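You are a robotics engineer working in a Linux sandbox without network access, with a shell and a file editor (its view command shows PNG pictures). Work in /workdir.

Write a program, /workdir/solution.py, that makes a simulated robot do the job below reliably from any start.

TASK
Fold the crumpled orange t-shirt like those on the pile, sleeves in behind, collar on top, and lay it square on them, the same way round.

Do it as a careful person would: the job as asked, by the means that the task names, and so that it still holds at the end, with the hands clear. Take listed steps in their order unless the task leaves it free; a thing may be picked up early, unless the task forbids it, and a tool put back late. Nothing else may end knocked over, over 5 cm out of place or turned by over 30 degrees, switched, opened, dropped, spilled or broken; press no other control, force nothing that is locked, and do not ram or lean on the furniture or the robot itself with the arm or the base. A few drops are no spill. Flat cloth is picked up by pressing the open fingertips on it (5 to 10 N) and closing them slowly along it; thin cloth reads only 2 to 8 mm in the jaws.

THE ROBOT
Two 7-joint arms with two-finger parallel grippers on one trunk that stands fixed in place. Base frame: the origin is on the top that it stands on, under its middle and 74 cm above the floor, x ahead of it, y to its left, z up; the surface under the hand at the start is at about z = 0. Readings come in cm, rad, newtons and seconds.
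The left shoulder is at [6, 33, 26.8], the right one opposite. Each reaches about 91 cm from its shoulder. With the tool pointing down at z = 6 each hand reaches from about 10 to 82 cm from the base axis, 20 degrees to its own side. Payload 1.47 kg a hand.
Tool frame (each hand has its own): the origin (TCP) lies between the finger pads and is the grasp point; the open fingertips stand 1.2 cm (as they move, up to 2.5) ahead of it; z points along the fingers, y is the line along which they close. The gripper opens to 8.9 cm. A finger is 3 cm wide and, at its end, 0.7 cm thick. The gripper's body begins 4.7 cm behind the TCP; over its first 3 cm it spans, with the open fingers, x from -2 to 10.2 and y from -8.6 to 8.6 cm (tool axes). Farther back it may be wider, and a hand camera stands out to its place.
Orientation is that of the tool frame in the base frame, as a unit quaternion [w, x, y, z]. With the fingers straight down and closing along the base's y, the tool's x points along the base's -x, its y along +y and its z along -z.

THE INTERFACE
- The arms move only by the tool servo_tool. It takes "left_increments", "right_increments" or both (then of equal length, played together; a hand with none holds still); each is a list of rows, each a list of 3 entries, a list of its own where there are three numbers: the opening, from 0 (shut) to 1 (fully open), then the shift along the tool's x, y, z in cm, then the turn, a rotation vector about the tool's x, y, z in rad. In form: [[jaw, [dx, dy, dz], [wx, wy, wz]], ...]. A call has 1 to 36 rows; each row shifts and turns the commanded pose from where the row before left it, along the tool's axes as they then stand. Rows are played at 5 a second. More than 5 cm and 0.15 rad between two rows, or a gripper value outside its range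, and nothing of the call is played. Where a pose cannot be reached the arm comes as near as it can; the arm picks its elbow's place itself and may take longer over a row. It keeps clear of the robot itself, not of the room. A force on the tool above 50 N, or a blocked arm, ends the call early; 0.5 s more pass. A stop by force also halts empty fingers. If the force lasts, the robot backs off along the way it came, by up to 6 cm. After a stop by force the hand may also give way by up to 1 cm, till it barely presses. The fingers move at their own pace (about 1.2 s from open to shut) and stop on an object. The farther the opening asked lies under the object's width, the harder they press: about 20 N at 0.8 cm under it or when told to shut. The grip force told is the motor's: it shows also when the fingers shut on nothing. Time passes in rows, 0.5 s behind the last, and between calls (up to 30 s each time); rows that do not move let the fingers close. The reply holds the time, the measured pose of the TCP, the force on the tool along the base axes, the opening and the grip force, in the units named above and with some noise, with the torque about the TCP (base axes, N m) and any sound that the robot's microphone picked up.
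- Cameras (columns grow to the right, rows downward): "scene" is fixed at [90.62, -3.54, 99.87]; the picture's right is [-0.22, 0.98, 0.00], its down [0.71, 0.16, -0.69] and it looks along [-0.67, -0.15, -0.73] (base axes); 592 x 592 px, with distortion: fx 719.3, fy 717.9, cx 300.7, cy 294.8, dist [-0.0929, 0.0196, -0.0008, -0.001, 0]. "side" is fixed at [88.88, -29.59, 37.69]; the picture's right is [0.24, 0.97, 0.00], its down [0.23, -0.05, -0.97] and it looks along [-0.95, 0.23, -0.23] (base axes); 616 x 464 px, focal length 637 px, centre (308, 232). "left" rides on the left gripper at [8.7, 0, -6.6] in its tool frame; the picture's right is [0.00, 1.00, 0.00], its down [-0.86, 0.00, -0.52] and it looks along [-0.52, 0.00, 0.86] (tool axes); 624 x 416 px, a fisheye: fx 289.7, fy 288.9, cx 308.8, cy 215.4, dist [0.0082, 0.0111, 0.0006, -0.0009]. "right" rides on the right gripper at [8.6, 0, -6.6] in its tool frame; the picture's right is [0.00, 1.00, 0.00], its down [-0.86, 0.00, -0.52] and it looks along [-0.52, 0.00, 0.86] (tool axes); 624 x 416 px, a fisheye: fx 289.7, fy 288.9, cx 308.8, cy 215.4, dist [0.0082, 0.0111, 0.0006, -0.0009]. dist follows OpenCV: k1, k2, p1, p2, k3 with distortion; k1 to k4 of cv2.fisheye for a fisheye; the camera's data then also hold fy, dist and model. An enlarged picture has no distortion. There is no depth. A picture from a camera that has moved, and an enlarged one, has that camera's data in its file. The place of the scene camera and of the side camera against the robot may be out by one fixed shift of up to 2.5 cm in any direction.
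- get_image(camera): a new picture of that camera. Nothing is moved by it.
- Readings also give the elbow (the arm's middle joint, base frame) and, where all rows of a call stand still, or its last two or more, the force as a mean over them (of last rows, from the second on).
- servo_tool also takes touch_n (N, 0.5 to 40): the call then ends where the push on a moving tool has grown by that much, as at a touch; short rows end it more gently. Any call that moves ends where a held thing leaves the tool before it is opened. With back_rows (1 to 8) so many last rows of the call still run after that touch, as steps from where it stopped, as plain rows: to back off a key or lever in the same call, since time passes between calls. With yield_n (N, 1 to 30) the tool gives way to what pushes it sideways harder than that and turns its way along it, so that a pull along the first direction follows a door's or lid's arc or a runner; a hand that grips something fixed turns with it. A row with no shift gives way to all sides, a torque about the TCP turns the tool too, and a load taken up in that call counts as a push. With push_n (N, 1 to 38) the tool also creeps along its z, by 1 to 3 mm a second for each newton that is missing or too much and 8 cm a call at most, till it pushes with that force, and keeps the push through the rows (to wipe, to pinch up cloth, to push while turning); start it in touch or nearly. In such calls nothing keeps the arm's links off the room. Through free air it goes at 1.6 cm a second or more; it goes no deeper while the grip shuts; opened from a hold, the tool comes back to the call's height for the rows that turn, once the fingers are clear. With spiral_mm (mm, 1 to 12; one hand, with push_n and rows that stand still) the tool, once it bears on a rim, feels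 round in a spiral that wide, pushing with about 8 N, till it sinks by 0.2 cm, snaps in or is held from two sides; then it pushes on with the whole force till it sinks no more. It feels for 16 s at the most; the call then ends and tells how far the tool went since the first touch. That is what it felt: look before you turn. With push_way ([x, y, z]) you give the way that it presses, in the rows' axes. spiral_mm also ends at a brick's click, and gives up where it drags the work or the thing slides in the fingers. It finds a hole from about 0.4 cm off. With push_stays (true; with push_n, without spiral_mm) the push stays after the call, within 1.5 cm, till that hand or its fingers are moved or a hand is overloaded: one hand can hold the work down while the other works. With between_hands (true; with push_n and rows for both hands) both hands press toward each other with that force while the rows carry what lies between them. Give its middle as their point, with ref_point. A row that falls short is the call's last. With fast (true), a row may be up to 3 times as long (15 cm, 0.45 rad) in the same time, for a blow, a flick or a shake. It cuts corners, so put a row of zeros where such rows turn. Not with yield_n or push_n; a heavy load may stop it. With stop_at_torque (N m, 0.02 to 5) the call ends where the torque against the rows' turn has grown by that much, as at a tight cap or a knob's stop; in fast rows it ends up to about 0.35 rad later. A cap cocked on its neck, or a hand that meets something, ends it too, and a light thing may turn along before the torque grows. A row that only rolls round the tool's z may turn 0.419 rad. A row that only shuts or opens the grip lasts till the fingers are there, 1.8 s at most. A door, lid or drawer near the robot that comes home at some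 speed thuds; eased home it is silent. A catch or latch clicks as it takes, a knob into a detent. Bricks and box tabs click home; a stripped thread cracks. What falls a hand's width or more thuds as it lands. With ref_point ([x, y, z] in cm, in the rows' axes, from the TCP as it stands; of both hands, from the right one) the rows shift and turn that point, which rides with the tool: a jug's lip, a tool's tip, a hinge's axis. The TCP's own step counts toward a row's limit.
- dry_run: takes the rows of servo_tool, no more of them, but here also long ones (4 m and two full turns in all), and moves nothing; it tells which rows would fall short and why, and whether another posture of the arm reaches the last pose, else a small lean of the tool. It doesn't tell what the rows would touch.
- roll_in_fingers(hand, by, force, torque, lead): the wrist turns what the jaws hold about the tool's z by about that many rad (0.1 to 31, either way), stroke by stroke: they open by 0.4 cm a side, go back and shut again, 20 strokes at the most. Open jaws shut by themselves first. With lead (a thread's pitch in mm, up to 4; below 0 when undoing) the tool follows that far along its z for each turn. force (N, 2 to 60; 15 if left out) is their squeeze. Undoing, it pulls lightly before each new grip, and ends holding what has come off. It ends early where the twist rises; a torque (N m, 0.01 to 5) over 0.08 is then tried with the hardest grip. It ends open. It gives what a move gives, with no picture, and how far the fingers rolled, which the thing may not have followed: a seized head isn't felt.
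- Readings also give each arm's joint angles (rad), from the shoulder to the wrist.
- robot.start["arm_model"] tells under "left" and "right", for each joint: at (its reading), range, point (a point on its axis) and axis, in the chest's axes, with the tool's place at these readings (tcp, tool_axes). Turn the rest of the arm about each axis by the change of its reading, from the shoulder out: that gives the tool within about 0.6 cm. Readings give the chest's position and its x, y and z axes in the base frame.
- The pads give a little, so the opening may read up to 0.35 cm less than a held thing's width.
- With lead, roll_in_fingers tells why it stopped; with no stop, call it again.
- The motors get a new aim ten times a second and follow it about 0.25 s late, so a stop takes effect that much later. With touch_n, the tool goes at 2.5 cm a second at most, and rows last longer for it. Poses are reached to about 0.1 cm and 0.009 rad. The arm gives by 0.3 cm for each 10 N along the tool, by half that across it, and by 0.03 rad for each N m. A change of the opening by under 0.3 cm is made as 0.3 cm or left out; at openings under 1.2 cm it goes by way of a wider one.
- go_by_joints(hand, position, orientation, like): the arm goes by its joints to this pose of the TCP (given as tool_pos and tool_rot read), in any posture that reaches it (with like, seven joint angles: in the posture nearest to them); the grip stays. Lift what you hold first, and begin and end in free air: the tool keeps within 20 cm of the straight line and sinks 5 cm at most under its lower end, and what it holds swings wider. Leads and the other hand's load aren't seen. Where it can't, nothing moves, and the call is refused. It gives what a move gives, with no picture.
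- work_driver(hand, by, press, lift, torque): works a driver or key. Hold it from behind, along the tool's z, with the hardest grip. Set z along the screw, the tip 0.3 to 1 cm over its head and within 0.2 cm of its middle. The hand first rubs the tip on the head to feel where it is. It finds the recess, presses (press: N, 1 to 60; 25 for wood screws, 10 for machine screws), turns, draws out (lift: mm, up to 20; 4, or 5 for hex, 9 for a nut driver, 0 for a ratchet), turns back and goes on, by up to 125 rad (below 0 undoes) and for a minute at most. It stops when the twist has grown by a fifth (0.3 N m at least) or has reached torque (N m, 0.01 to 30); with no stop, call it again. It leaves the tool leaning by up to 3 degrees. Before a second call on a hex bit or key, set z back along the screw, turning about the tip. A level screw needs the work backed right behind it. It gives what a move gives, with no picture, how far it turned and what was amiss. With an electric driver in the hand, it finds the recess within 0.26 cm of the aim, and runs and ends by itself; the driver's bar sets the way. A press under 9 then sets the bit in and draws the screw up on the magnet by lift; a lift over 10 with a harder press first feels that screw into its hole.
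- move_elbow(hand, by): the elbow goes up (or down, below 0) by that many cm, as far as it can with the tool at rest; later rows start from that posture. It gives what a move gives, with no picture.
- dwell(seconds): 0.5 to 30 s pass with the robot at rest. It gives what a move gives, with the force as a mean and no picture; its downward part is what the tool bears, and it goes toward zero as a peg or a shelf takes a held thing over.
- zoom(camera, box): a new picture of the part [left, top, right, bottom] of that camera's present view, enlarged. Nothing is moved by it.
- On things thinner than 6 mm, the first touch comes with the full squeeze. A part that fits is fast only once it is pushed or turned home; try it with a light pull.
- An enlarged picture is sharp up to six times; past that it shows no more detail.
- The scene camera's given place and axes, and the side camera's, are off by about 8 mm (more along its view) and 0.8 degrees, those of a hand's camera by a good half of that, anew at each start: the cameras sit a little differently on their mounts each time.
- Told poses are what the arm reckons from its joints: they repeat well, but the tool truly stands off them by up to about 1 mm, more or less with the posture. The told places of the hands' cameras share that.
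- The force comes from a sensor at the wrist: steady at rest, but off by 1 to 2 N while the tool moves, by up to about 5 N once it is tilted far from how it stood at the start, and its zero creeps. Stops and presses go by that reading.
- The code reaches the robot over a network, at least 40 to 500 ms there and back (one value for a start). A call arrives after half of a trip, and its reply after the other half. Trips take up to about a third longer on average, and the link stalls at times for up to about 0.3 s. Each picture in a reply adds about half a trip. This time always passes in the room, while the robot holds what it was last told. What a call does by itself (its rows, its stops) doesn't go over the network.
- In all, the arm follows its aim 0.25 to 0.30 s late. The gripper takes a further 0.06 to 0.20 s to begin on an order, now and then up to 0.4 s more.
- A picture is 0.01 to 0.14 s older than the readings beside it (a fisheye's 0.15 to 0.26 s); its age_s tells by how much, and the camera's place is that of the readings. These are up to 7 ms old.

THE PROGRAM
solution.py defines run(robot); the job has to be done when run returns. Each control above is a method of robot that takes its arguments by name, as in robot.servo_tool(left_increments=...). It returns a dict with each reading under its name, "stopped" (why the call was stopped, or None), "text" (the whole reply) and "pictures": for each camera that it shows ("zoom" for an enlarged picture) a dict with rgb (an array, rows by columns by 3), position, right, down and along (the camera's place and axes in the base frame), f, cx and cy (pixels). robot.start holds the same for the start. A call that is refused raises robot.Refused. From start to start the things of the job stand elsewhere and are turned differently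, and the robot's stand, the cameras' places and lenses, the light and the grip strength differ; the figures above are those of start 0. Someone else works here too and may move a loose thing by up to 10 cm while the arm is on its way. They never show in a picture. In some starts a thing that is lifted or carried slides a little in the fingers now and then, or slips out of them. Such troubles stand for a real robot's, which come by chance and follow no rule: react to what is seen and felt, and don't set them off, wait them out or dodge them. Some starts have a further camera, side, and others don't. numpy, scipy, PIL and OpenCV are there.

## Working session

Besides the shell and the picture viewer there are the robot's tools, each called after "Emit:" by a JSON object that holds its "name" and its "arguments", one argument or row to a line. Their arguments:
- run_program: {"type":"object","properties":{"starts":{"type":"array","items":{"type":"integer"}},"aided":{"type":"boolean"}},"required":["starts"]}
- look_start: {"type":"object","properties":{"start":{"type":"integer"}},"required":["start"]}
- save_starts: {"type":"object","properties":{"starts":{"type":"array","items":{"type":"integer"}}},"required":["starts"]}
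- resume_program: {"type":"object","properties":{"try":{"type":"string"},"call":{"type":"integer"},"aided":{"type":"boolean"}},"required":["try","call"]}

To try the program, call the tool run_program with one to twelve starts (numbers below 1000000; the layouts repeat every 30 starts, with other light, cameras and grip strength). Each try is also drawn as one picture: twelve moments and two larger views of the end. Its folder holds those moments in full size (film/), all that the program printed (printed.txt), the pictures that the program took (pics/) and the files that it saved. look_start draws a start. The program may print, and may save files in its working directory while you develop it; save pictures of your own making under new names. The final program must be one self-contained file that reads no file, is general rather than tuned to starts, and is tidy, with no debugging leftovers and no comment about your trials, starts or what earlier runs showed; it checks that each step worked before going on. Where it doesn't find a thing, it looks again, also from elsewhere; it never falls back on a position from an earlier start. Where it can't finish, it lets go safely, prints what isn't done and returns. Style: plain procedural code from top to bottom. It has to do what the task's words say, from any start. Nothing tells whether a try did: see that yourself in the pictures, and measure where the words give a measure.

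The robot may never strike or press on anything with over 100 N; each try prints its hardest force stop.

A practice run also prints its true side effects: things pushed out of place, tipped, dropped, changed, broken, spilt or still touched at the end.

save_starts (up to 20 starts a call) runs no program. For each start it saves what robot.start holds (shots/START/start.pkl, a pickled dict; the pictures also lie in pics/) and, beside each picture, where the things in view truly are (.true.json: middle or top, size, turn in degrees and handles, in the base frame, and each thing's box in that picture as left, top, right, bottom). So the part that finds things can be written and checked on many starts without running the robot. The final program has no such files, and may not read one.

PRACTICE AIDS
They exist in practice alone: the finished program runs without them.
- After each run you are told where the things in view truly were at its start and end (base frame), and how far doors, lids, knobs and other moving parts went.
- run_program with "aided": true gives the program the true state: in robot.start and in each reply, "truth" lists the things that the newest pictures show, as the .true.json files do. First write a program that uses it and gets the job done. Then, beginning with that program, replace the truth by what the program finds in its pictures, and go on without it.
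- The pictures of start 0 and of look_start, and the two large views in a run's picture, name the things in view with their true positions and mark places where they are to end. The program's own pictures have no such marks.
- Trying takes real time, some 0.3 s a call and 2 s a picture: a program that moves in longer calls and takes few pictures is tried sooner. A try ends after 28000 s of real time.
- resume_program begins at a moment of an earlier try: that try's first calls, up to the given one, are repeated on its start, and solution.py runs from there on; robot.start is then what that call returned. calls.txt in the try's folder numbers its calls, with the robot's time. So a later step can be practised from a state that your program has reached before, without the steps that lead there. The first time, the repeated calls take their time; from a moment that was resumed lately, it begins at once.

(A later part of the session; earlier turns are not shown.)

```bash
cd /workdir; cat dev/p0_dev.py dev/variants.py dev/p2_view.py
```

```text
import time as _time
_T0 = _time.time()
P = {"margin": 0.5, "closing": 3, "release": 0.45, "sleeve": 4.2, "hem": 3.4, "half": 4.0, "packet": 4.4, "lean": 25, "bend": 0.3, "drop": 1.8,
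     "slack": 3.0, "wipe": 2.5, "flat": 0.8, "lax": 1.4, "over": 1.0, "lay lean": 45, "steps": 9}
VARIANTS = {}
def log(*a):
    with open("log.txt", "a") as f:
        print("[%5.1f %4.0f]" % (W["now"]["time"], _time.time() - _T0), *a, file=f)
def note_reply(paths=None):
    n = W["now"]
    log("   ", *["%s %s g%.2f F%s" % (h[0], np.round(pose_of(h)[:6], 1).tolist(), n[h + "_finger_gap"], n[h + "_ft_force"]) for h in (paths or HANDS)])
    for l in n["text"].split("\n"):
        if "reach" in l or "stopp" in l or "sound" in l or "heard" in l:
            log("    !!", l[:150])
def truth():
    for t in W.get("truth") or []:
        if t["name"] == "orange t-shirt":
            return {k: t.get(k) for k in ("own_corners", "neck", "top_z", "lies_open", "centre")}
def truth_now():
    if not W["robot"].start.get("truth") or not P.get("peek", 1):
        return ""
    take_picture("scene")
    return truth()
def keep(name, image):
    W["kept"] = W.get("kept", 0) + 1
    cv2.imwrite("v%02d_%s.png" % (W["kept"], name), image[:, :, ::-1] if image.ndim == 3 else image)
def show(view, near=None):
    im = np.ascontiguousarray((np.clip(view, 0, 1.3) * 190).astype(np.uint8))
    if near is None:
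        return im
    r, c = ((near - MAP_FROM) / CELL).astype(int) + 100
    return cv2.resize(np.pad(im, ((100, 100), (100, 100), (0, 0)))[r - 80:r + 80, c - 80:c + 80], (250, 250), interpolation=cv2.INTER_CUBIC)
def dev_look(views, cloth, side, box, stage):
    im = show((views[0][0] + views[1][0]) / 2)
    for p in side["places"][::2]:
        cv2.circle(im, tuple(int(round(v)) for v in ((p - MAP_FROM) / CELL)[::-1]), 1, (0, 0, 255), -1)
    im = im[100:350, 175:465].copy()
    cv2.putText(im, "c%.2f p%d %.1fx%.1f f%.2f" % (side["cost"], cloth["print"], box["width"], box["length"], box["fill"]), (3, 244), 0, 0.45, (0, 0, 200), 1)
    keep(stage, im)
    log("LOOK", W["kept"], stage, "area %d print %d cost %.2f" % (cloth["area"], cloth["print"], side["cost"]), side["misses"].round(1), {k: np.round(v, 2).tolist() for k, v in box.items()}, truth())
def dev_setup(robot):
    p = np.array(robot.start["left_tool_pos"] + robot.start["right_tool_pos"])
    W["sid"] = int(np.argmin(np.linalg.norm(np.array(IDS) - p, axis=1)))
    P.update(VARIANTS.get(W["sid"], {}))
IDS = [[38.83, 5.23, 32.39, 40.5, -36.6, 28.96], [46.22, 2.26, 30.47, 34.26, -31.12, 35.69], [38.93, 4.39, 30.16, 45.87, -43.17, 28.98], [46.25, -1.87, 35.98, 42.48, -34.94, 30.66], [38.79, -5.26, 29.04, 41.56, -47.56, 34.35], [38.46, -7.33, 33.71, 40.67, -44.2, 28.57], [39.06, -2.67, 35.45, 37.1, -43.67, 30.26], [49.11, 1.58, 31.29, 42.64, -45.25, 32.78], [53.83, -2.22, 26.16, 42.32, -48.48, 32.9], [38.71, -5.88, 31.0, 37.78, -51.77, 35.28], [48.85, 3.41, 26.74, 44.14, -46.5, 28.18], [31.95, -2.87, 36.68, 40.65, -49.55, 29.57], [38.54, -6.91, 34.78, 41.8, -48.52, 27.9], [41.72, 20.03, 31.31, 36.69, -13.68, 36.27], [36.5, 14.16, 36.08, 42.66, -17.89, 27.89], [35.49, 16.52, 33.05, 36.28, -14.76, 32.55], [46.66, 20.85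, 26.18, 42.69, -17.97, 27.01], [46.27, -1.86, 35.39, 34.18, -45.37, 34.69], [46.24, -2.01, 32.89, 40.37, -51.8, 31.95], [38.88, -4.73, 29.6, 41.49, -48.83, 29.57], [46.3, -1.92, 28.72, 31.49, -46.46, 28.82], [39.01, 3.44, 31.14, 36.56, -28.33, 35.58], [45.57, -8.14, 25.97, 33.25, -51.33, 36.75], [38.94, 4.31, 32.47, 45.03, -36.76, 27.5], [42.98, 17.11, 29.65, 44.12, -13.74, 27.5], [31.79, -3.89, 36.65, 38.27, -51.37, 35.12], [40.07, 23.19, 33.9, 41.42, -20.65, 31.22], [46.26, 2.81, 35.17, 38.05, -37.48, 30.49], [46.17, 3.2, 26.36, 33.98, -31.4, 35.17], [42.58, 18.07, 30.44, 37.66, -10.65, 36.11]]
P["steps"] = 8
for _s in (3, 4, 14): VARIANTS[_s] = {"hem": 4.4, "lean": 45}
for _s in (7, 6, 12): VARIANTS[_s] = {"hem": 3.0, "sleeve": 3.4, "lean": 10, "wipe": 3.5, "half": 3.4, "packet": 3.6}
for _s in (23, 27, 20): VARIANTS[_s] = {"margin": -0.5, "hem": 4.0, "sleeve": 4.4, "lean": 35, "wipe": 0.0}


CELL = 0.25  # cm to a cell of the map of the table; rows run along x, columns along y
MAP_FROM = np.array([-25.0, -80.0])
MAP_SHAPE = (400, 640)
PLACES = MAP_FROM + CELL * np.indices(MAP_SHAPE).transpose(1, 2, 0)
# Half the outline of the flat shirt, in cm across from its middle line and along from its hem.
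HEM_CORNER, ARMPIT, CUFF, SLEEVE_TIP = np.array([(17.0, 0), (16.8, 27.3), (20.1, 26.2), (25.5, 34.7)])
SHOULDER, NECK = np.array([(15.2, 41.0), (5.9, 45.2)])
FOLDED = (21.3, 23.6)  # about the width and length of a folded shirt
PRINT_MARGINS = (14.5, 10.6, 7.4, 10.6)  # from the middle of its print to the collar, a side, the fold and a side
SIDE_OUTLINE = np.array([(4, 0), HEM_CORNER, ARMPIT, CUFF, SLEEVE_TIP, SHOULDER, NECK])


def take_picture(camera):
    reply = W["robot"].get_image(camera=camera)
    W["truth"] = reply.get("truth")  #DEV
    return reply["pictures"][camera]


def top_view(picture, height):
    """A hand camera's picture as a map of the level at that height, and the cells that it shows."""
    offset = np.dstack([PLACES, np.full(MAP_SHAPE, height)]) - picture["position"]
    x, y, z = offset @ picture["right"], offset @ picture["down"], offset @ picture["along"]
    radius = np.hypot(x, y) + 1e-9
    angle = np.arctan2(radius, z)
    scale = angle * np.polyval(np.r_[picture["dist"][::-1], 1], angle ** 2) / radius
    columns, rows = picture["cx"] + picture["f"] * x * scale, picture["cy"] + picture["fy"] * y * scale
    rgb = np.ascontiguousarray(picture["rgb"])
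    view = cv2.remap(rgb, columns.astype(np.float32), rows.astype(np.float32), cv2.INTER_LINEAR)
    seen = (angle < 1.04) & (rows > 1) & (rows < len(rgb) - 2) & (columns > 1) & (columns < rgb.shape[1] - 2)
    view = cv2.GaussianBlur(view.astype(np.float32), (0, 0), 0.7) + 1
    pale = seen & (view[..., 2] > 0.6 * view[..., 0]) & (PLACES[..., 0] < 48)
    bright = view[pale].sum(1) > np.median(view[pale].sum(1))
    return view / np.median(view[pale][bright], axis=0), seen


def orange(view):
    red, green, blue = view.transpose(2, 0, 1)
    return (green < 0.7 * red) & (blue < 0.6 * red) & (red > 0.15)


def depth_in(mask):
    """How far each cell lies inside the mask, in cm; below zero outside."""
    inside, outside = (cv2.distanceTransform(m.astype(np.uint8), cv2.DIST_L2, 0) for m in (mask, ~mask))
    return CELL * np.where(mask, inside - 0.5, 0.5 - outside)


def value_at(field, places):
    cells = (np.asarray(places, float) - MAP_FROM) / CELL
    return ndimage.map_coordinates(field, np.moveaxis(cells, -1, 0), order=1, mode="nearest")


def blobs(mask, least):
    """The connected parts of a mask that cover at least so many square cm, the largest first."""
    labels, count = ndimage.label(mask)
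    areas = np.bincount(labels.ravel(), minlength=count + 1)[1:] * CELL ** 2
    return [labels == k + 1 for k in np.argsort(-areas) if areas[k] >= least]


def box_of(mask, along=None):
    """Middle, direction, width and length of the smallest rectangle round a mask, and how full it is."""
    points = PLACES[mask].astype(np.float32)
    middle, (length, width), angle = cv2.minAreaRect(points)
    way = heading(angle)
    if width > length if along is None else abs(way @ along) < 0.707:
        way, width, length = normal(way), length, width
    if along is not None and way @ along < 0:
        way = -way
    width, length = width + CELL, length + CELL
    return {"middle": np.array(middle), "along": way, "width": width, "length": length,
            "fill": len(points) * CELL ** 2 / (width * length)}


def beyond_box(box, places):
    """How far places lie outside a rectangle; below zero inside."""
    offset = places - box["middle"]
    return np.maximum(np.abs(offset @ box["along"]) - box["length"] / 2,
                      np.abs(offset @ normal(box["along"])) - box["width"] / 2)


def find_table_end(views):
    """Where the table ends ahead, and whether a board stands there rather than the grey floor lying beyond."""
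    x, middle = PLACES[:, 0, 0], np.abs(PLACES[0, :, 1]) < 24
    bare = np.hstack([np.where((view[..., 1:2] < 0.58 * view[..., :1]), 1.0, view)[:, middle] for view, _ in views])
    profile = np.log(np.median(bare, axis=1))
    steps = np.abs(ndimage.gaussian_filter1d(profile, 2, axis=0, order=1)).sum(1) * ((x > 40) & (x < 71))
    end = np.argmax(steps > 0.6 * steps.max())
    end += np.argmax(steps[end:end + 8])
    red, _, blue = np.median(profile[end + 4:end + 16], axis=0)
    return x[end], red - blue > 0.3


def find_print(view, seen, near=None):
    """The rectangle of a whole white print that lies on orange cloth, or None."""
    cloth = orange(view) & seen
    holes = ndimage.binary_fill_holes(cloth) & ~cloth
    for hole in blobs(holes, 60):
        box = box_of(hole)
        if box["fill"] > 0.82 and box["length"] < 14 and (near is None or np.linalg.norm(box["middle"] - near) < 14):
            return box
    return None


def find_cloth(views):
    """The shirt's silhouette from both hands' views, with its outline and how much of the print shows."""
    fields, weights, holes = [], [], []
    for view, seen in views:
        cloth = orange(view) & seen & (PLACES[..., 0] < W["end"] + (-0.5 if W["board"] else 3))
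        cloth = ndimage.binary_opening(cloth & (beyond_box(W["pile"], PLACES) > 0.6), iterations=1)
        solid = ndimage.binary_fill_holes(cloth)
        holes.append(solid & ~cloth & (view[..., 2] > 0.55 * view[..., 0]))
        fields.append(np.clip(depth_in(solid), -4, 4))
        weights.append(np.clip(depth_in(seen), 0.001, 2))
    field = np.average(fields, axis=0, weights=weights)
    parts = blobs((field > 0) & (beyond_box(W["pile"], PLACES) > 0.6), 60)
    clear = [(part & (beyond_box(W["pile"], PLACES) > 6) & (np.abs(PLACES[..., 1]) < 42)).sum() for part in parts]
    if not parts or max(clear) * CELL ** 2 < 40:
        return None
    mask = ndimage.binary_fill_holes(parts[int(np.argmax(clear))])
    contour = max(cv2.findContours(mask.astype(np.uint8), cv2.RETR_EXTERNAL, cv2.CHAIN_APPROX_NONE)[0], key=len)
    outline = ndimage.gaussian_filter1d(MAP_FROM + CELL * contour[:, 0, ::-1], 1.5, axis=0, mode="wrap")
    normals = np.roll(outline, -3, 0) - np.roll(outline, 3, 0)
    normals = np.c_[normals[:, 1], -normals[:, 0]] / (np.linalg.norm(normals, axis=1, keepdims=True) + 1e-9)
    normals *= np.sign(np.sum((outline - outline.mean(0)) * normals))
    known = depth_in(views[0][1] | views[1][1])
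    real = (value_at(known, outline) > 0.8) & (outline[:, 0] < W["end"] - 0.8)
    return {"mask": mask, "depth": depth_in(mask), "area": mask.sum() * CELL ** 2, "middle": PLACES[mask].mean(0),
            "outline": (outline + 0.5 * CELL * normals)[real], "normals": normals[real],
            "print": min((hole & mask).sum() for hole in holes) * CELL ** 2}


def find_corners(cloth):
    """The silhouette's jutting corners: place, the way into the cloth, and the share of a disc that cloth fills."""
    inside = PLACES[cloth["mask"]][::3]
    tree, corners = cKDTree(inside), []
    shares = 3 * CELL ** 2 * tree.query_ball_point(cloth["outline"], 4.5, return_length=True) / (np.pi * 4.5 ** 2)
    for k in np.argsort(shares):
        tip = cloth["outline"][k]
        if shares[k] < 0.43 and all(np.linalg.norm(tip - other[0]) > 5 for other in corners):
            corners.append((tip, unit(inside[tree.query_ball_point(tip, 4.5)].mean(0) - tip), shares[k]))
    return corners


def sample_outline(corners):
    """Points a centimetre apart along an open polygon, with their outward normals and the edge each lies on."""
    points, normals, edges = [], [], []
    for k, (a, b) in enumerate(zip(corners, corners[1:])):
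        count = int(np.linalg.norm(b - a))
        points += [a + (b - a) * (i + 0.5) / count for i in range(count)]
        normals += [-normal(unit(b - a))] * count
        edges += [k] * count
    return np.array(points), np.array(normals), np.array(edges)


def match_sides(cloth):
    """Lays one side of the flat shirt's outline on the silhouette in all likely ways; the best fits come first."""
    points, normals, edges = sample_outline(SIDE_OUTLINE)
    weights = np.array([1.0, 1.0, 2.0, 1.5, 1.2, 0.6])[edges]
    tree = cKDTree(np.c_[cloth["outline"], 3 * cloth["normals"]])
    across = np.tile(cloth["normals"][::6], (2, 1))
    mirror = np.repeat([1, -1], len(across) // 2)[:, None]
    along = mirror * across[:, ::-1] * [-1, 1]
    origin = np.tile(cloth["outline"][::6], (2, 1)) - HEM_CORNER[0] * across - ARMPIT[1] / 2 * along
    for slack in np.geomspace(3, 0.8, 12):
        axes = np.stack([across, along], 1)
        places, ways = origin[:, None] + points @ axes, normals @ axes
        misses, nearest = tree.query(np.concatenate([places, 3 * ways], 2))
        trust = weights / (1 + (misses / slack) ** 2) ** 2
        pivot = places.mean(1)
        arms, pull = places - pivot[:, None], cloth["normals"][nearest]
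        slopes = np.dstack([pull, arms[..., 0] * pull[..., 1] - arms[..., 1] * pull[..., 0]])
        errors = ((cloth["outline"][nearest] - places) * pull).sum(2)
        gram = np.einsum("nk,nki,nkj->nij", trust, slopes, slopes) + np.diag([0.3, 0.3, 50])
        step = np.linalg.solve(gram, np.einsum("nk,nki,nk->ni", trust, slopes, errors)[..., None])[..., 0]
        spin = Rot.from_euler("z", step[:, 2:]).as_matrix()[:, :2, :2]
        origin, across, along = (np.einsum("nij,nj->ni", spin, v) for v in (origin - pivot, across, along))
        origin = origin + pivot + step[:, :2]
    misses = np.where(places[..., 0] > W["end"] - 0.8, np.minimum(misses, 2), np.minimum(misses, 3))
    costs, sides = misses @ weights / weights.sum(), []
    for k in np.argsort(costs)[:30]:
        if all(np.linalg.norm(places[k] - side["places"], axis=1).mean() > 4 for side in sides):
            sides.append({"origin": origin[k], "across": across[k], "along": along[k], "cost": costs[k],
                          "places": places[k], "misses": np.bincount(edges, misses[k]) / np.bincount(edges)})
    return sides


def on_shirt(side, point):
    """The place on the table of a point given across and along the shirt."""
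    return side["origin"] + np.asarray(point, float) @ [side["across"], side["along"]]


def edge_along(depth, start, way):
    """How far a silhouette reaches from a place inside it along a direction."""
    steps = np.arange(0, 60, 0.1)
    return steps[np.argmax(value_at(depth, start + steps[:, None] * way) < 0)]


def measure_pile(pictures, near):
    """The pile's rectangle, with `along` toward the collar, its top and its print, from two pictures; or None."""
    marks = [find_print(*top_view(picture, 3), near) for picture in pictures]
    if None in marks:
        return None
    rays = [(picture["position"][:2] - mark["middle"]) / (picture["position"][2] - 3)
            for picture, mark in zip(pictures, marks)]
    rise = (marks[0]["middle"] - marks[1]["middle"]) @ (rays[1] - rays[0]) / np.sum((rays[1] - rays[0]) ** 2)
    mark = (marks[0]["middle"] + marks[1]["middle"] + rise * (rays[0] + rays[1])) / 2
    solid = np.all([ndimage.binary_fill_holes(orange(top_view(picture, 3 + rise)[0])) for picture in pictures], 0)
    ways = [heading(bearing(marks[0]["along"]) + turn) for turn in (0, 90, 180, 270)]
    reaches = np.array([edge_along(depth_in(solid), mark, way) for way in ways])
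    misfits = [np.minimum(np.abs(np.roll(reaches, -k) - PRINT_MARGINS), 4).sum() for k in range(4)]
    along = ways[int(np.argmin(misfits))]
    rough = {"middle": mark + 4.1 * along, "along": along, "width": FOLDED[0], "length": FOLDED[1]}
    parts = blobs(solid & (beyond_box(rough, PLACES) < 4), 300)
    if min(misfits) > 9 or not parts:
        return None
    return dict(box_of(parts[0], along), top=3 + rise, mark=mark, rough=rough)
```

```bash
cd /workdir; cat dev/p3_hands.py
```

```text
LOOK = {"left": np.array([36, 15, 43.5, 0, 16, 0, 1.0]), "right": np.array([36, -15, 43.5, 360, 16, 0, 1.0])}
PARK = {"left": np.array([36, 42, 34, 20, 0, 0, 1.0]), "right": np.array([36, -42, 34, 340, 0, 0, 1.0])}
LOOK_POSTURE = [0.45, -0.1, 0, 1.45, 0.1, 2.0, -2.66]
LEAN_CHANGES = np.mgrid[-50:51:5, -50:51:5].reshape(2, -1).T
# How far the entries of a route's corner may be changed to make room.
FIXED, LEANING, FREE = (0,) * 7, (0, 0, 0, 0, 15, 15, 0), (8, 8, 4, 50, 25, 25, 0)


def upward(leans):
    """The direction from the fingertips to the wrist."""
    angles = np.radians(np.linalg.norm(leans, axis=-1, keepdims=True))
    return np.concatenate([np.radians(leans) * np.sinc(angles / np.pi), np.cos(angles)], -1)


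def easy_lean(hand, tips, lean):
    """The lean nearest to the wanted one that keeps the wrist within reach and off foot, mast and board."""
    leans = np.asarray(lean, float) + LEAN_CHANGES
    wrists = tips + 28.5 * upward(leans)
    reach = wrists - W["arm"][hand]["points"][0]
    strains = [25 - np.hypot(reach[:, 0], reach[:, 1]), np.linalg.norm(reach, axis=1) - 67,
               13 - np.hypot(wrists[:, 0] + 3, wrists[:, 1]), wrists[:, 0] + 10 - W["walls"][1],
               np.linalg.norm(leans, axis=1) - 55]
    return leans[np.argmin(np.linalg.norm(LEAN_CHANGES, axis=1) + 20 * np.maximum(strains, 0).sum(0))]


def raised(pose, by):
    return changed(pose, z=pose[2] + by)


def grip_at(edge, inward, opening, height=0.0):
    """A pinch across an edge: the outer finger comes down just inside it, the inner one stays put in closing."""
    return {"start": edge + (P["margin"] + opening / 2) * inward, "end": edge + (P["margin"] + opening) * inward,
            "way": inward, "opening": opening, "height": height}


def grip_round(place, way, opening):
    """A pinch that closes evenly on a place."""
    return {"start": place, "end": place, "way": way, "opening": opening, "height": 0.3}


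def station_poses(hand, stations, yaw):
    """Poses with shut jaws for stations [x, y, z, turn from the yaw, wanted lean x, lean y]."""
    return [np.r_[s[:3], yaw + s[3], easy_lean(hand, s[:3], s[4:]), 0] for s in np.array(stations, float)]


def grip_routes(hand, grip, stations):
    """Ways to come down on a grip, shut the jaws and take the cloth through the stations."""
    carried, options = np.array(station_poses(hand, stations, 0)), []
    for yaw in (bearing(grip["way"]) - 90) % 180 + np.array([-180, 0, 180, 360]):
        if abs(yaw - bearing(grip["start"] - foot(hand)) - 180) > 200:
            continue
        tilt = np.zeros((1, 4 + len(carried), 7))
        tilt[0, 1:4, 4:6] = 10 * heading(yaw)
        ways = np.concatenate([leeway(FREE, LEANING, FIXED, FIXED, *[LEANING] * len(carried)), tilt])
        lean = easy_lean(hand, np.r_[grip["start"], 0], (0, 0)) @ heading(yaw) * heading(yaw)
        down = np.r_[grip["start"], grip["height"] + 0.8, yaw, lean, grip["opening"] / FULL_OPENING]
        over, shut = raised(down, 9), changed(down, xy=grip["end"], jaw=0)
        between = (pose_of(hand) + over) / 2
        for cost, via in ((0, between), (0.1, changed(between, xy=(36, 22 * SIDE[hand]), z=32, yaw=yaw, lean=0))):
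            options.append((np.vstack([via, over, down, shut, carried + [0, 0, 0, yaw, 0, 0, 0]]), ways,
                            cost + lean @ lean / 600))
    return options


def aside_routes(hand, count):
    """Ways for a hand that has nothing to do: staying where it is, or going out of the way."""
    return [([pose] * count, leeway(*[FIXED] * count), cost) for pose, cost in ((pose_of(hand), 0), (PARK[hand], 0.1))]


def plan(grips, stations, cost=0.0):
    """The best routes for the hands that have a grip; a hand with none keeps out of the way."""
    count = 4 + len(next(iter(stations.values())))
    chosen = choose({hand: grip_routes(hand, grips[hand], stations[hand]) if hand in grips
                     else aside_routes(hand, count) for hand in HANDS})
    log("  plan %s room %.1f cost %.1f" % (list(grips), chosen["room"], chosen["cost"] + cost), chosen["explain"], "tilts", [int(np.hypot(*chosen["routes"][h][2, 4:6])) for h in grips])  #DEV
    return dict(chosen, hands=list(grips), cost=chosen["cost"] + cost)


def best_plan(plans):
    """The cheapest of the plans that leave room, or None; one that is good enough ends the search."""
    best = None
    for each in plans:
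        if each["room"] > 0.3 and (best is None or each["cost"] < best["cost"]):
            best = each
        if best and best["cost"] < 2:
            break
    return best


def holding(hand):
    return W["jaw"][hand] < 0.05 and W["now"][hand + "_finger_gap"] > 0.13


def pinch(chosen):
    """Presses the open fingertips on the cloth and closes them along it. True if all the hands have cloth."""
    routes, hands = chosen["routes"], chosen["hands"]
    W["slipped"] = False
    if not move({hand: routes[hand][:2] for hand in HANDS}, step=9, turn=16, fast=True):
        return False
    corner = {hand: 1.5 * np.sin(np.radians(np.hypot(*routes[hand][2, 4:6]))) for hand in hands}
    if not move({hand: [raised(routes[hand][2], corner[hand] + by) for by in (1.5, 0)] for hand in hands}, step=4):
        return False
    move({hand: pose_of(hand) for hand in hands}, rows=3, push_n=7)
    closing = {}
    for hand in hands:
        down, shut = pose_of(hand), routes[hand][3]
        shares = np.linspace(0, 1 - 1.4 / FULL_OPENING / routes[hand][2][6], P["closing"] + 1)[1:]
        shift = np.r_[(shut - routes[hand][2])[:2], 0, 0, 0, 0, -down[6]]
        closing[hand] = [down + share * shift + [0.01 * k, 0, 0, 0, 0, 0, 0]
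                         for k, share in enumerate(np.r_[shares, 1, 1, 1], 1)]
    move(closing, push_n=7)
    return all(holding(hand) for hand in hands)


def carry(chosen, first, last=None, **pace):
    """Takes the cloth through some of the plan's stations."""
    return move({hand: chosen["routes"][hand][4:][first:last] for hand in chosen["hands"]}, **pace)


def let_go(hands, wipe=(0, 0)):
    """Opens the jaws and lifts them off the cloth, stroking the edge flat along `wipe` on the way."""
    routes = {}
    for hand in hands:
        here = changed(pose_of(hand), jaw=max(W["jaw"][hand], P["release"]))
        routes[hand] = [here + np.r_[share * np.asarray(wipe), rise, 0, 0, 0, 0]
                        for share, rise in ((0, 0.1), (0, 0.2), (0.2, 0.4), (0.6, 0.7), (1, 1.5), (1.2, 4), (1.2, 8))]
    move(routes)


def go_look():
    """Brings both hands to where their cameras overlook the table."""
    for _ in range(3):
        options = {}
        for hand in HANDS:
            here, goal, side = pose_of(hand), LOOK[hand], SIDE[hand]
            middle = (here + goal) / 2
            firsts = [changed((3 * here + goal) / 4, z=max(here[2], 18)), changed(here, xy=(36, 20 * side), z=24, lean=0),
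                      changed(here, xy=(30, 52 * side), z=26, lean=0)]
            seconds = [middle, changed(middle, xy=(36, 20 * side), z=32), changed(goal, xy=(36, 35 * side), z=30)]
            options[hand] = [([a, b, goal], leeway(FREE, FREE, FIXED), 0.1 * (i + j))
                             for i, a in enumerate(firsts) for j, b in enumerate(seconds)]
        chosen = choose(options)
        log("  back %.1f" % chosen["room"], chosen["explain"])  #DEV
        if move(chosen["routes"], step=9, turn=18, fast=True):
            break
    for hand in HANDS:
        if abs(joints(hand)[2]) > 0.25 or np.linalg.norm(pose_of(hand) - LOOK[hand]) > 6:
            turn = orientation(LOOK[hand])[0]
            try:
                W["now"] = W["robot"].go_by_joints(
                    hand=hand, position=(LOOK[hand][:3] - turn.apply(FINGERTIPS)).tolist(),
                    orientation=np.roll(turn.as_quat(), 1).tolist(), like=LOOK_POSTURE)
            except W["robot"].Refused:
                pass


def look():
    go_look()
    return [top_view(take_picture(hand), 0.5) for hand in HANDS]


def look_at_pile(near):
    """Takes two pictures from above a place and measures the pile there; None if there is none."""
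    hand, other = HANDS if near[1] > 0 else HANDS[::-1]
    options = []
    for yaw in range(-60, 421, 30):
        way = heading(yaw)
        a, b = (np.r_[near + 6 * way + k * normal(way), 37, yaw, 16 * way, 1] for k in (6, -6))
        via = changed((pose_of(hand) + a) / 2, xy=(36, 0.8 * near[1]))
        options.append(([via, a, b], leeway(FREE, FIXED, FIXED), abs(yaw - pose_of(hand)[3]) / 200))
    chosen = choose({hand: options, other: aside_routes(other, 3)})
    log("  pile look %.1f" % chosen["room"], chosen["explain"], chosen["routes"][hand][1].round())  #DEV
    pictures = []
    for legs in (slice(0, 2), slice(2, 3)):
        routes = {each: chosen["routes"][each][legs] for each in HANDS}
        if chosen["room"] < 0 or not move(routes, step=9, turn=18, fast=True):
            return None
        W["now"] = W["robot"].dwell(seconds=0.5)
        pictures.append(take_picture(hand))
    pile = measure_pile(pictures, near)
    log("pile", pile)  #DEV
    keep("pile", show(top_view(pictures[0], pile["top"] if pile else 4)[0], near))  #DEV
    return pile
```

```bash
cd /workdir; cat dev/p4_steps.py
```

```text
def begin(robot):
    """Notes the robot's state and turns the hands toward the table, well back from anything ahead."""
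    W.update(robot=robot, now=robot.start, walls=[-18, 200], things=np.array([[200, 0, 0, 1.0]]), held=[], turns=0)
    W["jaw"] = {hand: min(1.0, robot.start[hand + "_finger_gap"] / FULL_OPENING) for hand in HANDS}
    learn_arms(robot.start)
    move({"left": changed(pose_of("left"), xy=(36, 16), z=33, jaw=1),
          "right": changed(pose_of("right"), xy=(36, min(-22, pose_of("right")[1])), z=33, jaw=1)}, step=9, fast=True)
    move({hand: changed(pose_of(hand), yaw=LOOK[hand][3]) for hand in HANDS}, step=14, turn=24, fast=True)


def note_pile(pile):
    """Keeps the pile in mind, as an obstacle and as a bound of the room for folding."""
    W["pile"] = pile
    W["things"] = np.array([np.r_[pile["middle"] + a * pile["along"] + b * normal(pile["along"]), 0, pile["top"]]
                            for a in (-8, 0, 8) for b in (-7, 0, 7)])
    side = pile["middle"][1] - np.sign(pile["middle"][1]) * (max(FOLDED) / 2 + 0.3)
    W["span"] = (-28.0, min(28.0, side)) if side > 0 else (max(-28.0, side), 28.0)


def survey():
    """Finds the end of the table and the pile. False if there is no pile to be seen."""
    views = look()
    W["end"], W["board"] = find_table_end(views)
    W["walls"] = [-200, W["end"]] if W["board"] else [-18, 200]
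    log("end", W["end"], W["board"])  #DEV
    cloth = np.any([orange(view) & seen for view, seen in views], 0) & (PLACES[..., 0] < W["end"] - 1)
    places = sorted((PLACES[part].mean(0) for part in blobs(cloth, 40)), key=lambda place: -abs(place[1]))
    for place in places + [np.array(spot, float) for spot in ((30, 38), (30, -38), (5, -58), (5, 58))]:
        pile = look_at_pile(place)
        if pile and np.linalg.norm(pile["middle"] - place) > 9:
            pile = look_at_pile(pile["middle"])
        if pile:
            note_pile(dict(pile, **pile["rough"]))
            return True
        go_look()
    return False


def shift_into_span(a, b):
    """The shift along y that brings a stretch from a to b into the room for folding, as far as it fits."""
    under, over = max(W["span"][0] - min(a, b), 0), max(max(a, b) - W["span"][1], 0)
    return -over if W["pile"]["middle"][1] > 0 and over else under or -over


def hanging_line():
    """How far ahead the shirt is hung before it is laid toward the robot."""
    return min(W["end"] - 4, 58) if W["board"] else min(W["end"] + 6, 58)


def on_table(place):
    return place[0] < W["end"] - (3.0 if W["board"] else 1.5)


def lift_station(grip, turn):
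    """Takes the cloth off the table, toward the middle of the room."""
    return [*(grip["end"] + 4 * unit(np.array([36, grip["end"][1]]) - grip["end"])), 13, 0.1 * turn, 0, 0]


def turn_to_y(left, right):
    """The turn that brings the line between two grips parallel to the robot's front."""
    return (90 - bearing(left - right) + 180) % 360 - 180


def draw_out(cloth, corners):
    """Lifts the shirt by one corner so that it hangs free, and lays it out lengthwise."""
    ranked = sorted(corners, key=lambda c: 25 * c[2] - np.linalg.norm(c[0] - cloth["middle"]))
    spots = [(tip + 3.2 * inward, inward) for tip, inward, _ in ranked[:4]] + [(cloth["middle"], np.array([1.0, 0]))]
    x, low, high = min(W["end"] - 15, 38), W["span"][0] - 6, W["span"][1] - 3
    for place, inward in spots:
        tries = []
        for hand in sorted(HANDS, key=lambda each: abs(np.linalg.norm(place - foot(each)) - 36)):
            start, end = (low, high) if hand == "right" else (high, low + 6)
            for way in (inward, normal(inward), unit(inward + normal(inward)), unit(inward - normal(inward))):
                grip = grip_round(place, way, 5)
                tries.append(({hand: grip}, {hand: [lift_station(grip, 0), [x, start, 56, 0, 0, 0],
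                                                    [x - 1, 0.45 * start + 0.55 * end, 28, 0, 0, 0],
                                                    [x - 2, end, 2, 0, 0, 0]]}))
        chosen = best_plan(plan(*each) for each in tries)
        if chosen:
            if pinch(chosen):
                carry(chosen, 0)
            W["held"] = [pose_of(hand)[:2] for hand in chosen["hands"]]
            let_go(chosen["hands"])
            return True
    return False


def stretch():
    """Draws the hands apart until the cloth between them is taut. Gives their distance along y."""
    width = pose_of("left")[1] - pose_of("right")[1]
    step = np.array([0, (54 - width) / 2, 0, 0, 0, 0, 0])
    move({hand: pose_of(hand) + SIDE[hand] * step for hand in HANDS}, step=0.5, touch_n=2.5)
    log("stretched", pose_of("left")[1] - pose_of("right")[1], truth_now())  #DEV
    return pose_of("left")[1] - pose_of("right")[1]


def plain_lay(width, turn):
    """Stations that lay cloth down, from where it hangs between level hands toward the robot."""
    top, end, shift = hanging_line(), 17.0, shift_into_span(-width / 2 - 3, width / 2 + 3)
    return {hand: [[top, y, 47, turn, -20, 0], [top - 0.5 * (top - end), y, 27, turn, 0, 0], [end, y, 2, turn, 15, 0]]
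            for hand, y in ((hand, shift + SIDE[hand] * width / 2) for hand in HANDS)}


def lay_plainly(width):
    """Lays down what hangs between the hands, and lets go of it."""
    options = {hand: [(station_poses(hand, stations, pose_of(hand)[3]), leeway(*[LEANING] * len(stations)), 0)]
               for hand, stations in plain_lay(width - 1.2, 0).items()}
    chosen = choose(options)
    log("  plan lay %.1f" % chosen["room"], chosen["explain"])  #DEV
    move(chosen["routes"])
    W["held"] = [pose_of(hand)[:2] for hand in HANDS]
    let_go(HANDS)


def hang_by_corners(corners):
    """Hangs the shirt by two far corners, pulls it taut and lays it down. False if no pair can be taken."""
    pairs = []
    for i, (a, a_inward, a_share) in enumerate(corners):
        for b, b_inward, b_share in corners[:i]:
            again = sum(any(np.linalg.norm(tip - old) < 8 for old in W["held"]) for tip in (a, b))
            worth = np.linalg.norm(a - b) - 40 * (a_share + b_share) - 30 * (again == 2)
            if np.linalg.norm(a - b) > 20:
                pairs.append((worth, a + 3 * a_inward, b + 3 * b_inward))
    for _, a, b in sorted(pairs, key=lambda pair: -pair[0])[:5]:
        plans = []
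        for left, right in ((a, b), (b, a)):
            turn, way = turn_to_y(left, right), normal(unit(left - right))
            if abs(turn) < 125:
                grips = {"left": grip_round(left, way, 5), "right": grip_round(right, way, 5)}
                lay = plain_lay(np.linalg.norm(a - b) - 3, turn)
                plans.append(plan(grips, with_lift(grips, lay, turn)))
        chosen = best_plan(plans)
        if chosen:
            if pinch(chosen) and carry(chosen, 0, 3):
                lay_plainly(np.linalg.norm(a - b) if W["slipped"] else stretch())
            else:
                let_go(HANDS)
            return True
    return False


def with_lift(grips, stations, turn):
    """Puts the way up, on which the hands turn about their common middle, before a list of stations."""
    ends = np.array([grips[hand]["end"] for hand in HANDS])
    tops = np.array([stations[hand][0][:3] for hand in HANDS])
    lifted = {hand: [] for hand in HANDS}
    for share, turned, height in ((0.12, 0.08, 0.25), (0.55, 0.55, 0.65)):
        middle = ends.mean(0) + share * (tops.mean(0)[:2] - ends.mean(0))
        reach = (1 - turned) * np.linalg.norm(ends[0] - ends[1]) + turned * (tops[0, 1] - tops[1, 1])
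        arm = 0.48 * reach * heading(bearing(ends[0] - ends[1]) + turned * turn)
        for k, hand in enumerate(HANDS):
            lifted[hand].append([*(middle + SIDE[hand] * arm), height * tops[k, 2], turned * turn, 0, 0])
    return {hand: lifted[hand] + stations[hand] for hand in HANDS}


def side_grips(cloth, side):
    """Pinches at the sleeve's tip and at the hem's corner of a side that lies open, or None."""
    across, along, outline = side["across"], side["along"], cloth["outline"]
    tips = []
    for point, way in ((SLEEVE_TIP, unit(across + 0.3 * along)), (HEM_CORNER, unit(across - along))):
        near = outline[np.linalg.norm(outline - on_shirt(side, point), axis=1) < 5]
        if not len(near):
            return None
        tips.append(near[np.argmax(near @ way)])
    inside = [tips[0] - 4 * across - 0.8 * along, tips[1] - 3 * across + 1.9 * along]
    if min(value_at(cloth["depth"], np.array(inside))) < 0.3:
        return None
    edges = [place + min(edge_along(cloth["depth"], place, across), 5) * across for place in inside]
    if not all(on_table(edge - across) for edge in edges):
        return None
    return [grip_at(edges[0], -across, P["sleeve"]), grip_at(edges[1], -across, P["hem"])]


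def fold_stations(line, reach, y, turn):
    """Stations that bring an edge, which lies `reach` short of a fold line across x, over to the other side."""
    return [[line - 0.1 * reach, y, 1.2 + 0.8 * reach, turn, P["lean"], 0],
            [line + 0.65 * reach, y, 1.2 + 0.5 * reach, turn, P["lean"], 0],
            [line + reach - P["bend"], y, P["drop"], turn, P["lean"], 0]]


def side_lay(sleeve_hand, turn):
    """Stations that lay the shirt down from one side toward the robot and fold that side over. And their cost."""
    sign, top = SIDE[sleeve_hand], hanging_line()
    middle = min(top - 1, W["end"] - 1.5, 54) - SLEEVE_TIP[0]
    shift = shift_into_span(-17.6 * sign, 27.6 * sign)
    outs = SLEEVE_TIP[0] - 0.5 - P["margin"] - P["sleeve"], HEM_CORNER[0] - P["margin"] - P["hem"]
    gap, line = outs[0] - outs[1], middle - FOLDED[0] / 2
    sleeve_y, hem_y = shift + 15.8 * sign, shift - 15.8 * sign
    near = middle - outs[0] + P["slack"], middle - outs[1] + 0.7
    sleeve = [[top, sleeve_y, 51, turn, -20, 0], [0.45 * top + 0.55 * near[0], sleeve_y, 31, turn, 0, 0],
              [near[0], sleeve_y, 9, turn, 30, 0]]
    hem = [[top, hem_y, 51 - gap, turn, -20, 0], [sleeve[1][0] + 0.4 * gap, hem_y, 31 - 0.9 * gap, turn, 0, 0],
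           [near[1], hem_y, 3.5, turn, 30, 0]]
    other = HANDS[sleeve_hand == "left"]
    return {sleeve_hand: sleeve + fold_stations(line, outs[0] - FOLDED[0] / 2, sleeve_y, turn),
            other: hem + fold_stations(line, outs[1] - FOLDED[0] / 2, hem_y, turn)}, 0.1 * abs(shift)


def hang_by_side(cloth, side):
    """Hangs the shirt by an open side, lays it flat and folds that side in. False if the side can't be taken."""
    both = side_grips(cloth, side)
    if both is None:
        return False
    plans = []
    for sleeve_hand, hem_hand in (HANDS, HANDS[::-1]):
        turn = turn_to_y(SIDE[sleeve_hand] * side["along"], 0)
        if abs(turn) < 125:
            grips = {sleeve_hand: both[0], hem_hand: both[1]}
            lay, cost = side_lay(sleeve_hand, turn)
            plans.append(plan(grips, with_lift(grips, lay, turn), cost))
    chosen = best_plan(plans)
    if chosen is None:
        return False
    if pinch(chosen) and carry(chosen, 0, 3):
        width = stretch() if side["cost"] > 0.6 and not W["slipped"] else 33
        if not 30 < width < 39:
            lay_plainly(width)
            return True
        log("hanging", truth_now())  #DEV
        if carry(chosen, 2, 5):
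            log("near", truth_now())  #DEV
            carry(chosen, 5, step=3)
    W["held"] = []
    let_go(HANDS, (P["wipe"], 0))
    return True


def near_fold(cloth, side):
    """Where the first fold runs, across the shirt at hem and collar, if the shirt is ready for the second; or None."""
    alongs = np.arange(3.0, 40.0, 2)
    across = np.array([-edge_along(cloth["depth"], on_shirt(side, (0, v)), -side["across"]) for v in alongs])
    line = np.polyfit(alongs, across, 1)
    ends, bent = np.polyval(line, [0, NECK[1]]), np.abs(np.polyval(line, alongs) - across).max()
    lengths = [edge_along(cloth["depth"], on_shirt(side, (u, 20)), sign * side["along"])
               for u in (-7, 0, 7) for sign in (-1, 1)]
    wanted = np.array([20, NECK[1] - 20.5, 20, NECK[1] - 22, 20, NECK[1] - 20.5])
    log("near fold", ends.round(1), round(bent, 1), (lengths - wanted).round(1), across.round(1).tolist())  #DEV
    flat = side["cost"] < P["flat"] and np.abs(lengths - wanted).max() < 2.5 * P["lax"]
    straight = bent < 1.3 * P["lax"] and np.abs(ends + FOLDED[0] / 2).max() < 2.8 * P["lax"]
    return ends if flat and straight and cloth["print"] < 6 else None


def fold_over(grips, line, way):
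    """Stations that take each grip in an arc over a fold line, given by a place on it and the way across it."""
    stations = {}
    for hand, grip in grips.items():
        reach = (line - grip["end"]) @ way
        arc = [(0.25, 0.55), (0.9, 0.8), (1.6, 0.55)]
        stations[hand] = [[*(grip["end"] + ahead * reach * way), 1.2 + up * reach, 0, *(ahead / 2 * P["lean"] * way)]
                          for ahead, up in arc]
        stations[hand].append([*(grip["end"] + (2 * reach - P["bend"]) * way), P["drop"], 0, *(P["lean"] * way)])
    return stations


def fold(first, second, line, way):
    """Folds the cloth over a line with a hand on each of two grips. False if the hands can't get there."""
    plans = []
    for hands in (HANDS, HANDS[::-1]):
        grips = dict(zip(hands, (first, second)))
        plans.append(plan(grips, fold_over(grips, line, way)))
    chosen = best_plan(plans)
    if chosen is None:
        return False
    if pinch(chosen):
        carry(chosen, 0, step=3)
    let_go(HANDS, P["wipe"] * way)
    return True


def fold_second_side(cloth, side, ends):
    both = side_grips(cloth, side)
    width = np.clip(-2 * ends[1], FOLDED[0] - 0.8, FOLDED[0] + 1)
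    a, b = on_shirt(side, (ends[0] + width - 1.2, 0)), on_shirt(side, (ends[1] + width, NECK[1]))
    way = normal(unit(b - a))
    return both is not None and fold(*both, a, -np.sign(way @ side["across"]) * way)


def fold_in_half(cloth, strip):
    along, across = strip["along"], normal(strip["along"])
    inside = strip["middle"] - (strip["length"] / 2 - 4) * along
    grips = []
    for sign in (1, -1):
        place = inside + sign * (edge_along(cloth["depth"], inside, sign * across) - 2.0) * across
        grips.append(grip_at(place - edge_along(cloth["depth"], place, -along) * along, along, P["half"], 0.3))
    return fold(*grips, strip["middle"] + (strip["length"] / 2 - FOLDED[1]) * along, along)


def put_on_pile(cloth, packet):
    """Lifts the folded shirt by its fold and lays it on the pile, collar half up. False if it can't be taken."""
    pile, along = W["pile"], packet["along"]
    edge = packet["middle"] - edge_along(cloth["depth"], packet["middle"], -along) * along
    grip = grip_at(edge, along, P["packet"], 0.6)
    free = packet["length"] - P["margin"] - P["packet"]
    collar, back = pile["middle"] + packet["length"] / 2 * pile["along"], -pile["along"]
    plans = []
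    for hand in HANDS:
        least = (bearing(back) - bearing(along) + 180) % 360 - 180
        for turn in (least, least - 360 * np.sign(least)):
            high = pile["top"] + free + 5
            hang = grip["end"] + 0.75 * free * along
            via = np.array([34, (hang[1] + collar[1]) / 2])
            stations = [[*(grip["end"] + 0.2 * free * along), 0.55 * free, 0, 0, 0], [*hang, high, 0, 0, 0],
                        [*via, high, 0.6 * turn, 0, 0], [*(collar - P["over"] * back), high, turn, *(10 * back)]]
            stations += [[*(collar + ahead * free * back), pile["top"] + 3.5 + up * free, turn, *(lean * back)]
                         for ahead, up, lean in ((0.15, 0.8, 20), (0.6, 0.4, 35), (0.99, 0, P["lay lean"]))]
            plans.append(plan({hand: grip}, {hand: stations}))
    chosen = best_plan(plans)
    if chosen is None:
        return False
    if pinch(chosen) and carry(chosen, 0, 4, step=4):
        W["now"] = W["robot"].dwell(seconds=0.6)
        log("over pile", truth_now())  #DEV
        if carry(chosen, 4, step=2.5):
            move({hand: raised(pose_of(hand), -3) for hand in chosen["hands"]}, step=0.4, touch_n=2)
    let_go(chosen["hands"], P["wipe"] * back)
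    return True


def fits(box, width, length):
    return abs(box["width"] - width) < 2.2 * P["lax"] and abs(box["length"] - length) < 2.2 * P["lax"] and box["fill"] > 0.85


def run(robot):
    dev_setup(robot)  #DEV
    begin(robot)
    if not survey():
        print("Not done: the pile of folded shirts was not found.")
        return
    stage, along = "open", None
    for _ in range(P["steps"]):
        views = look()
        cloth = find_cloth(views)
        if cloth is None:
            continue
        box, side = box_of(cloth["mask"], along), match_sides(cloth)[0]
        dev_look(views, cloth, side, box, stage)  #DEV
        if stage == "halved" and fits(box, *FOLDED):
            pile = look_at_pile(W["pile"]["middle"])
            if pile:
                note_pile(pile)
            go_look()
            put_on_pile(cloth, box)
            go_look()
            look_at_pile(W["pile"]["middle"])
            go_look()
            return
        if stage == "sides" and fits(box, FOLDED[0], NECK[1]) and fold_in_half(cloth, box):
            stage = "halved"
            continue
        if stage != "open":  #DEV
            return  #DEV
        stage, ends = "open", near_fold(cloth, side)
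        if ends is not None and fold_second_side(cloth, side, ends):
            stage, along = "sides", side["along"]
            continue
        if side["cost"] < 1.25 and hang_by_side(cloth, side):
            continue
        corners = [corner for corner in find_corners(cloth) if on_table(corner[0] + 2 * corner[1])]
        if box["length"] < 34 or not hang_by_corners(corners):
            draw_out(cloth, corners)
    go_look()
```

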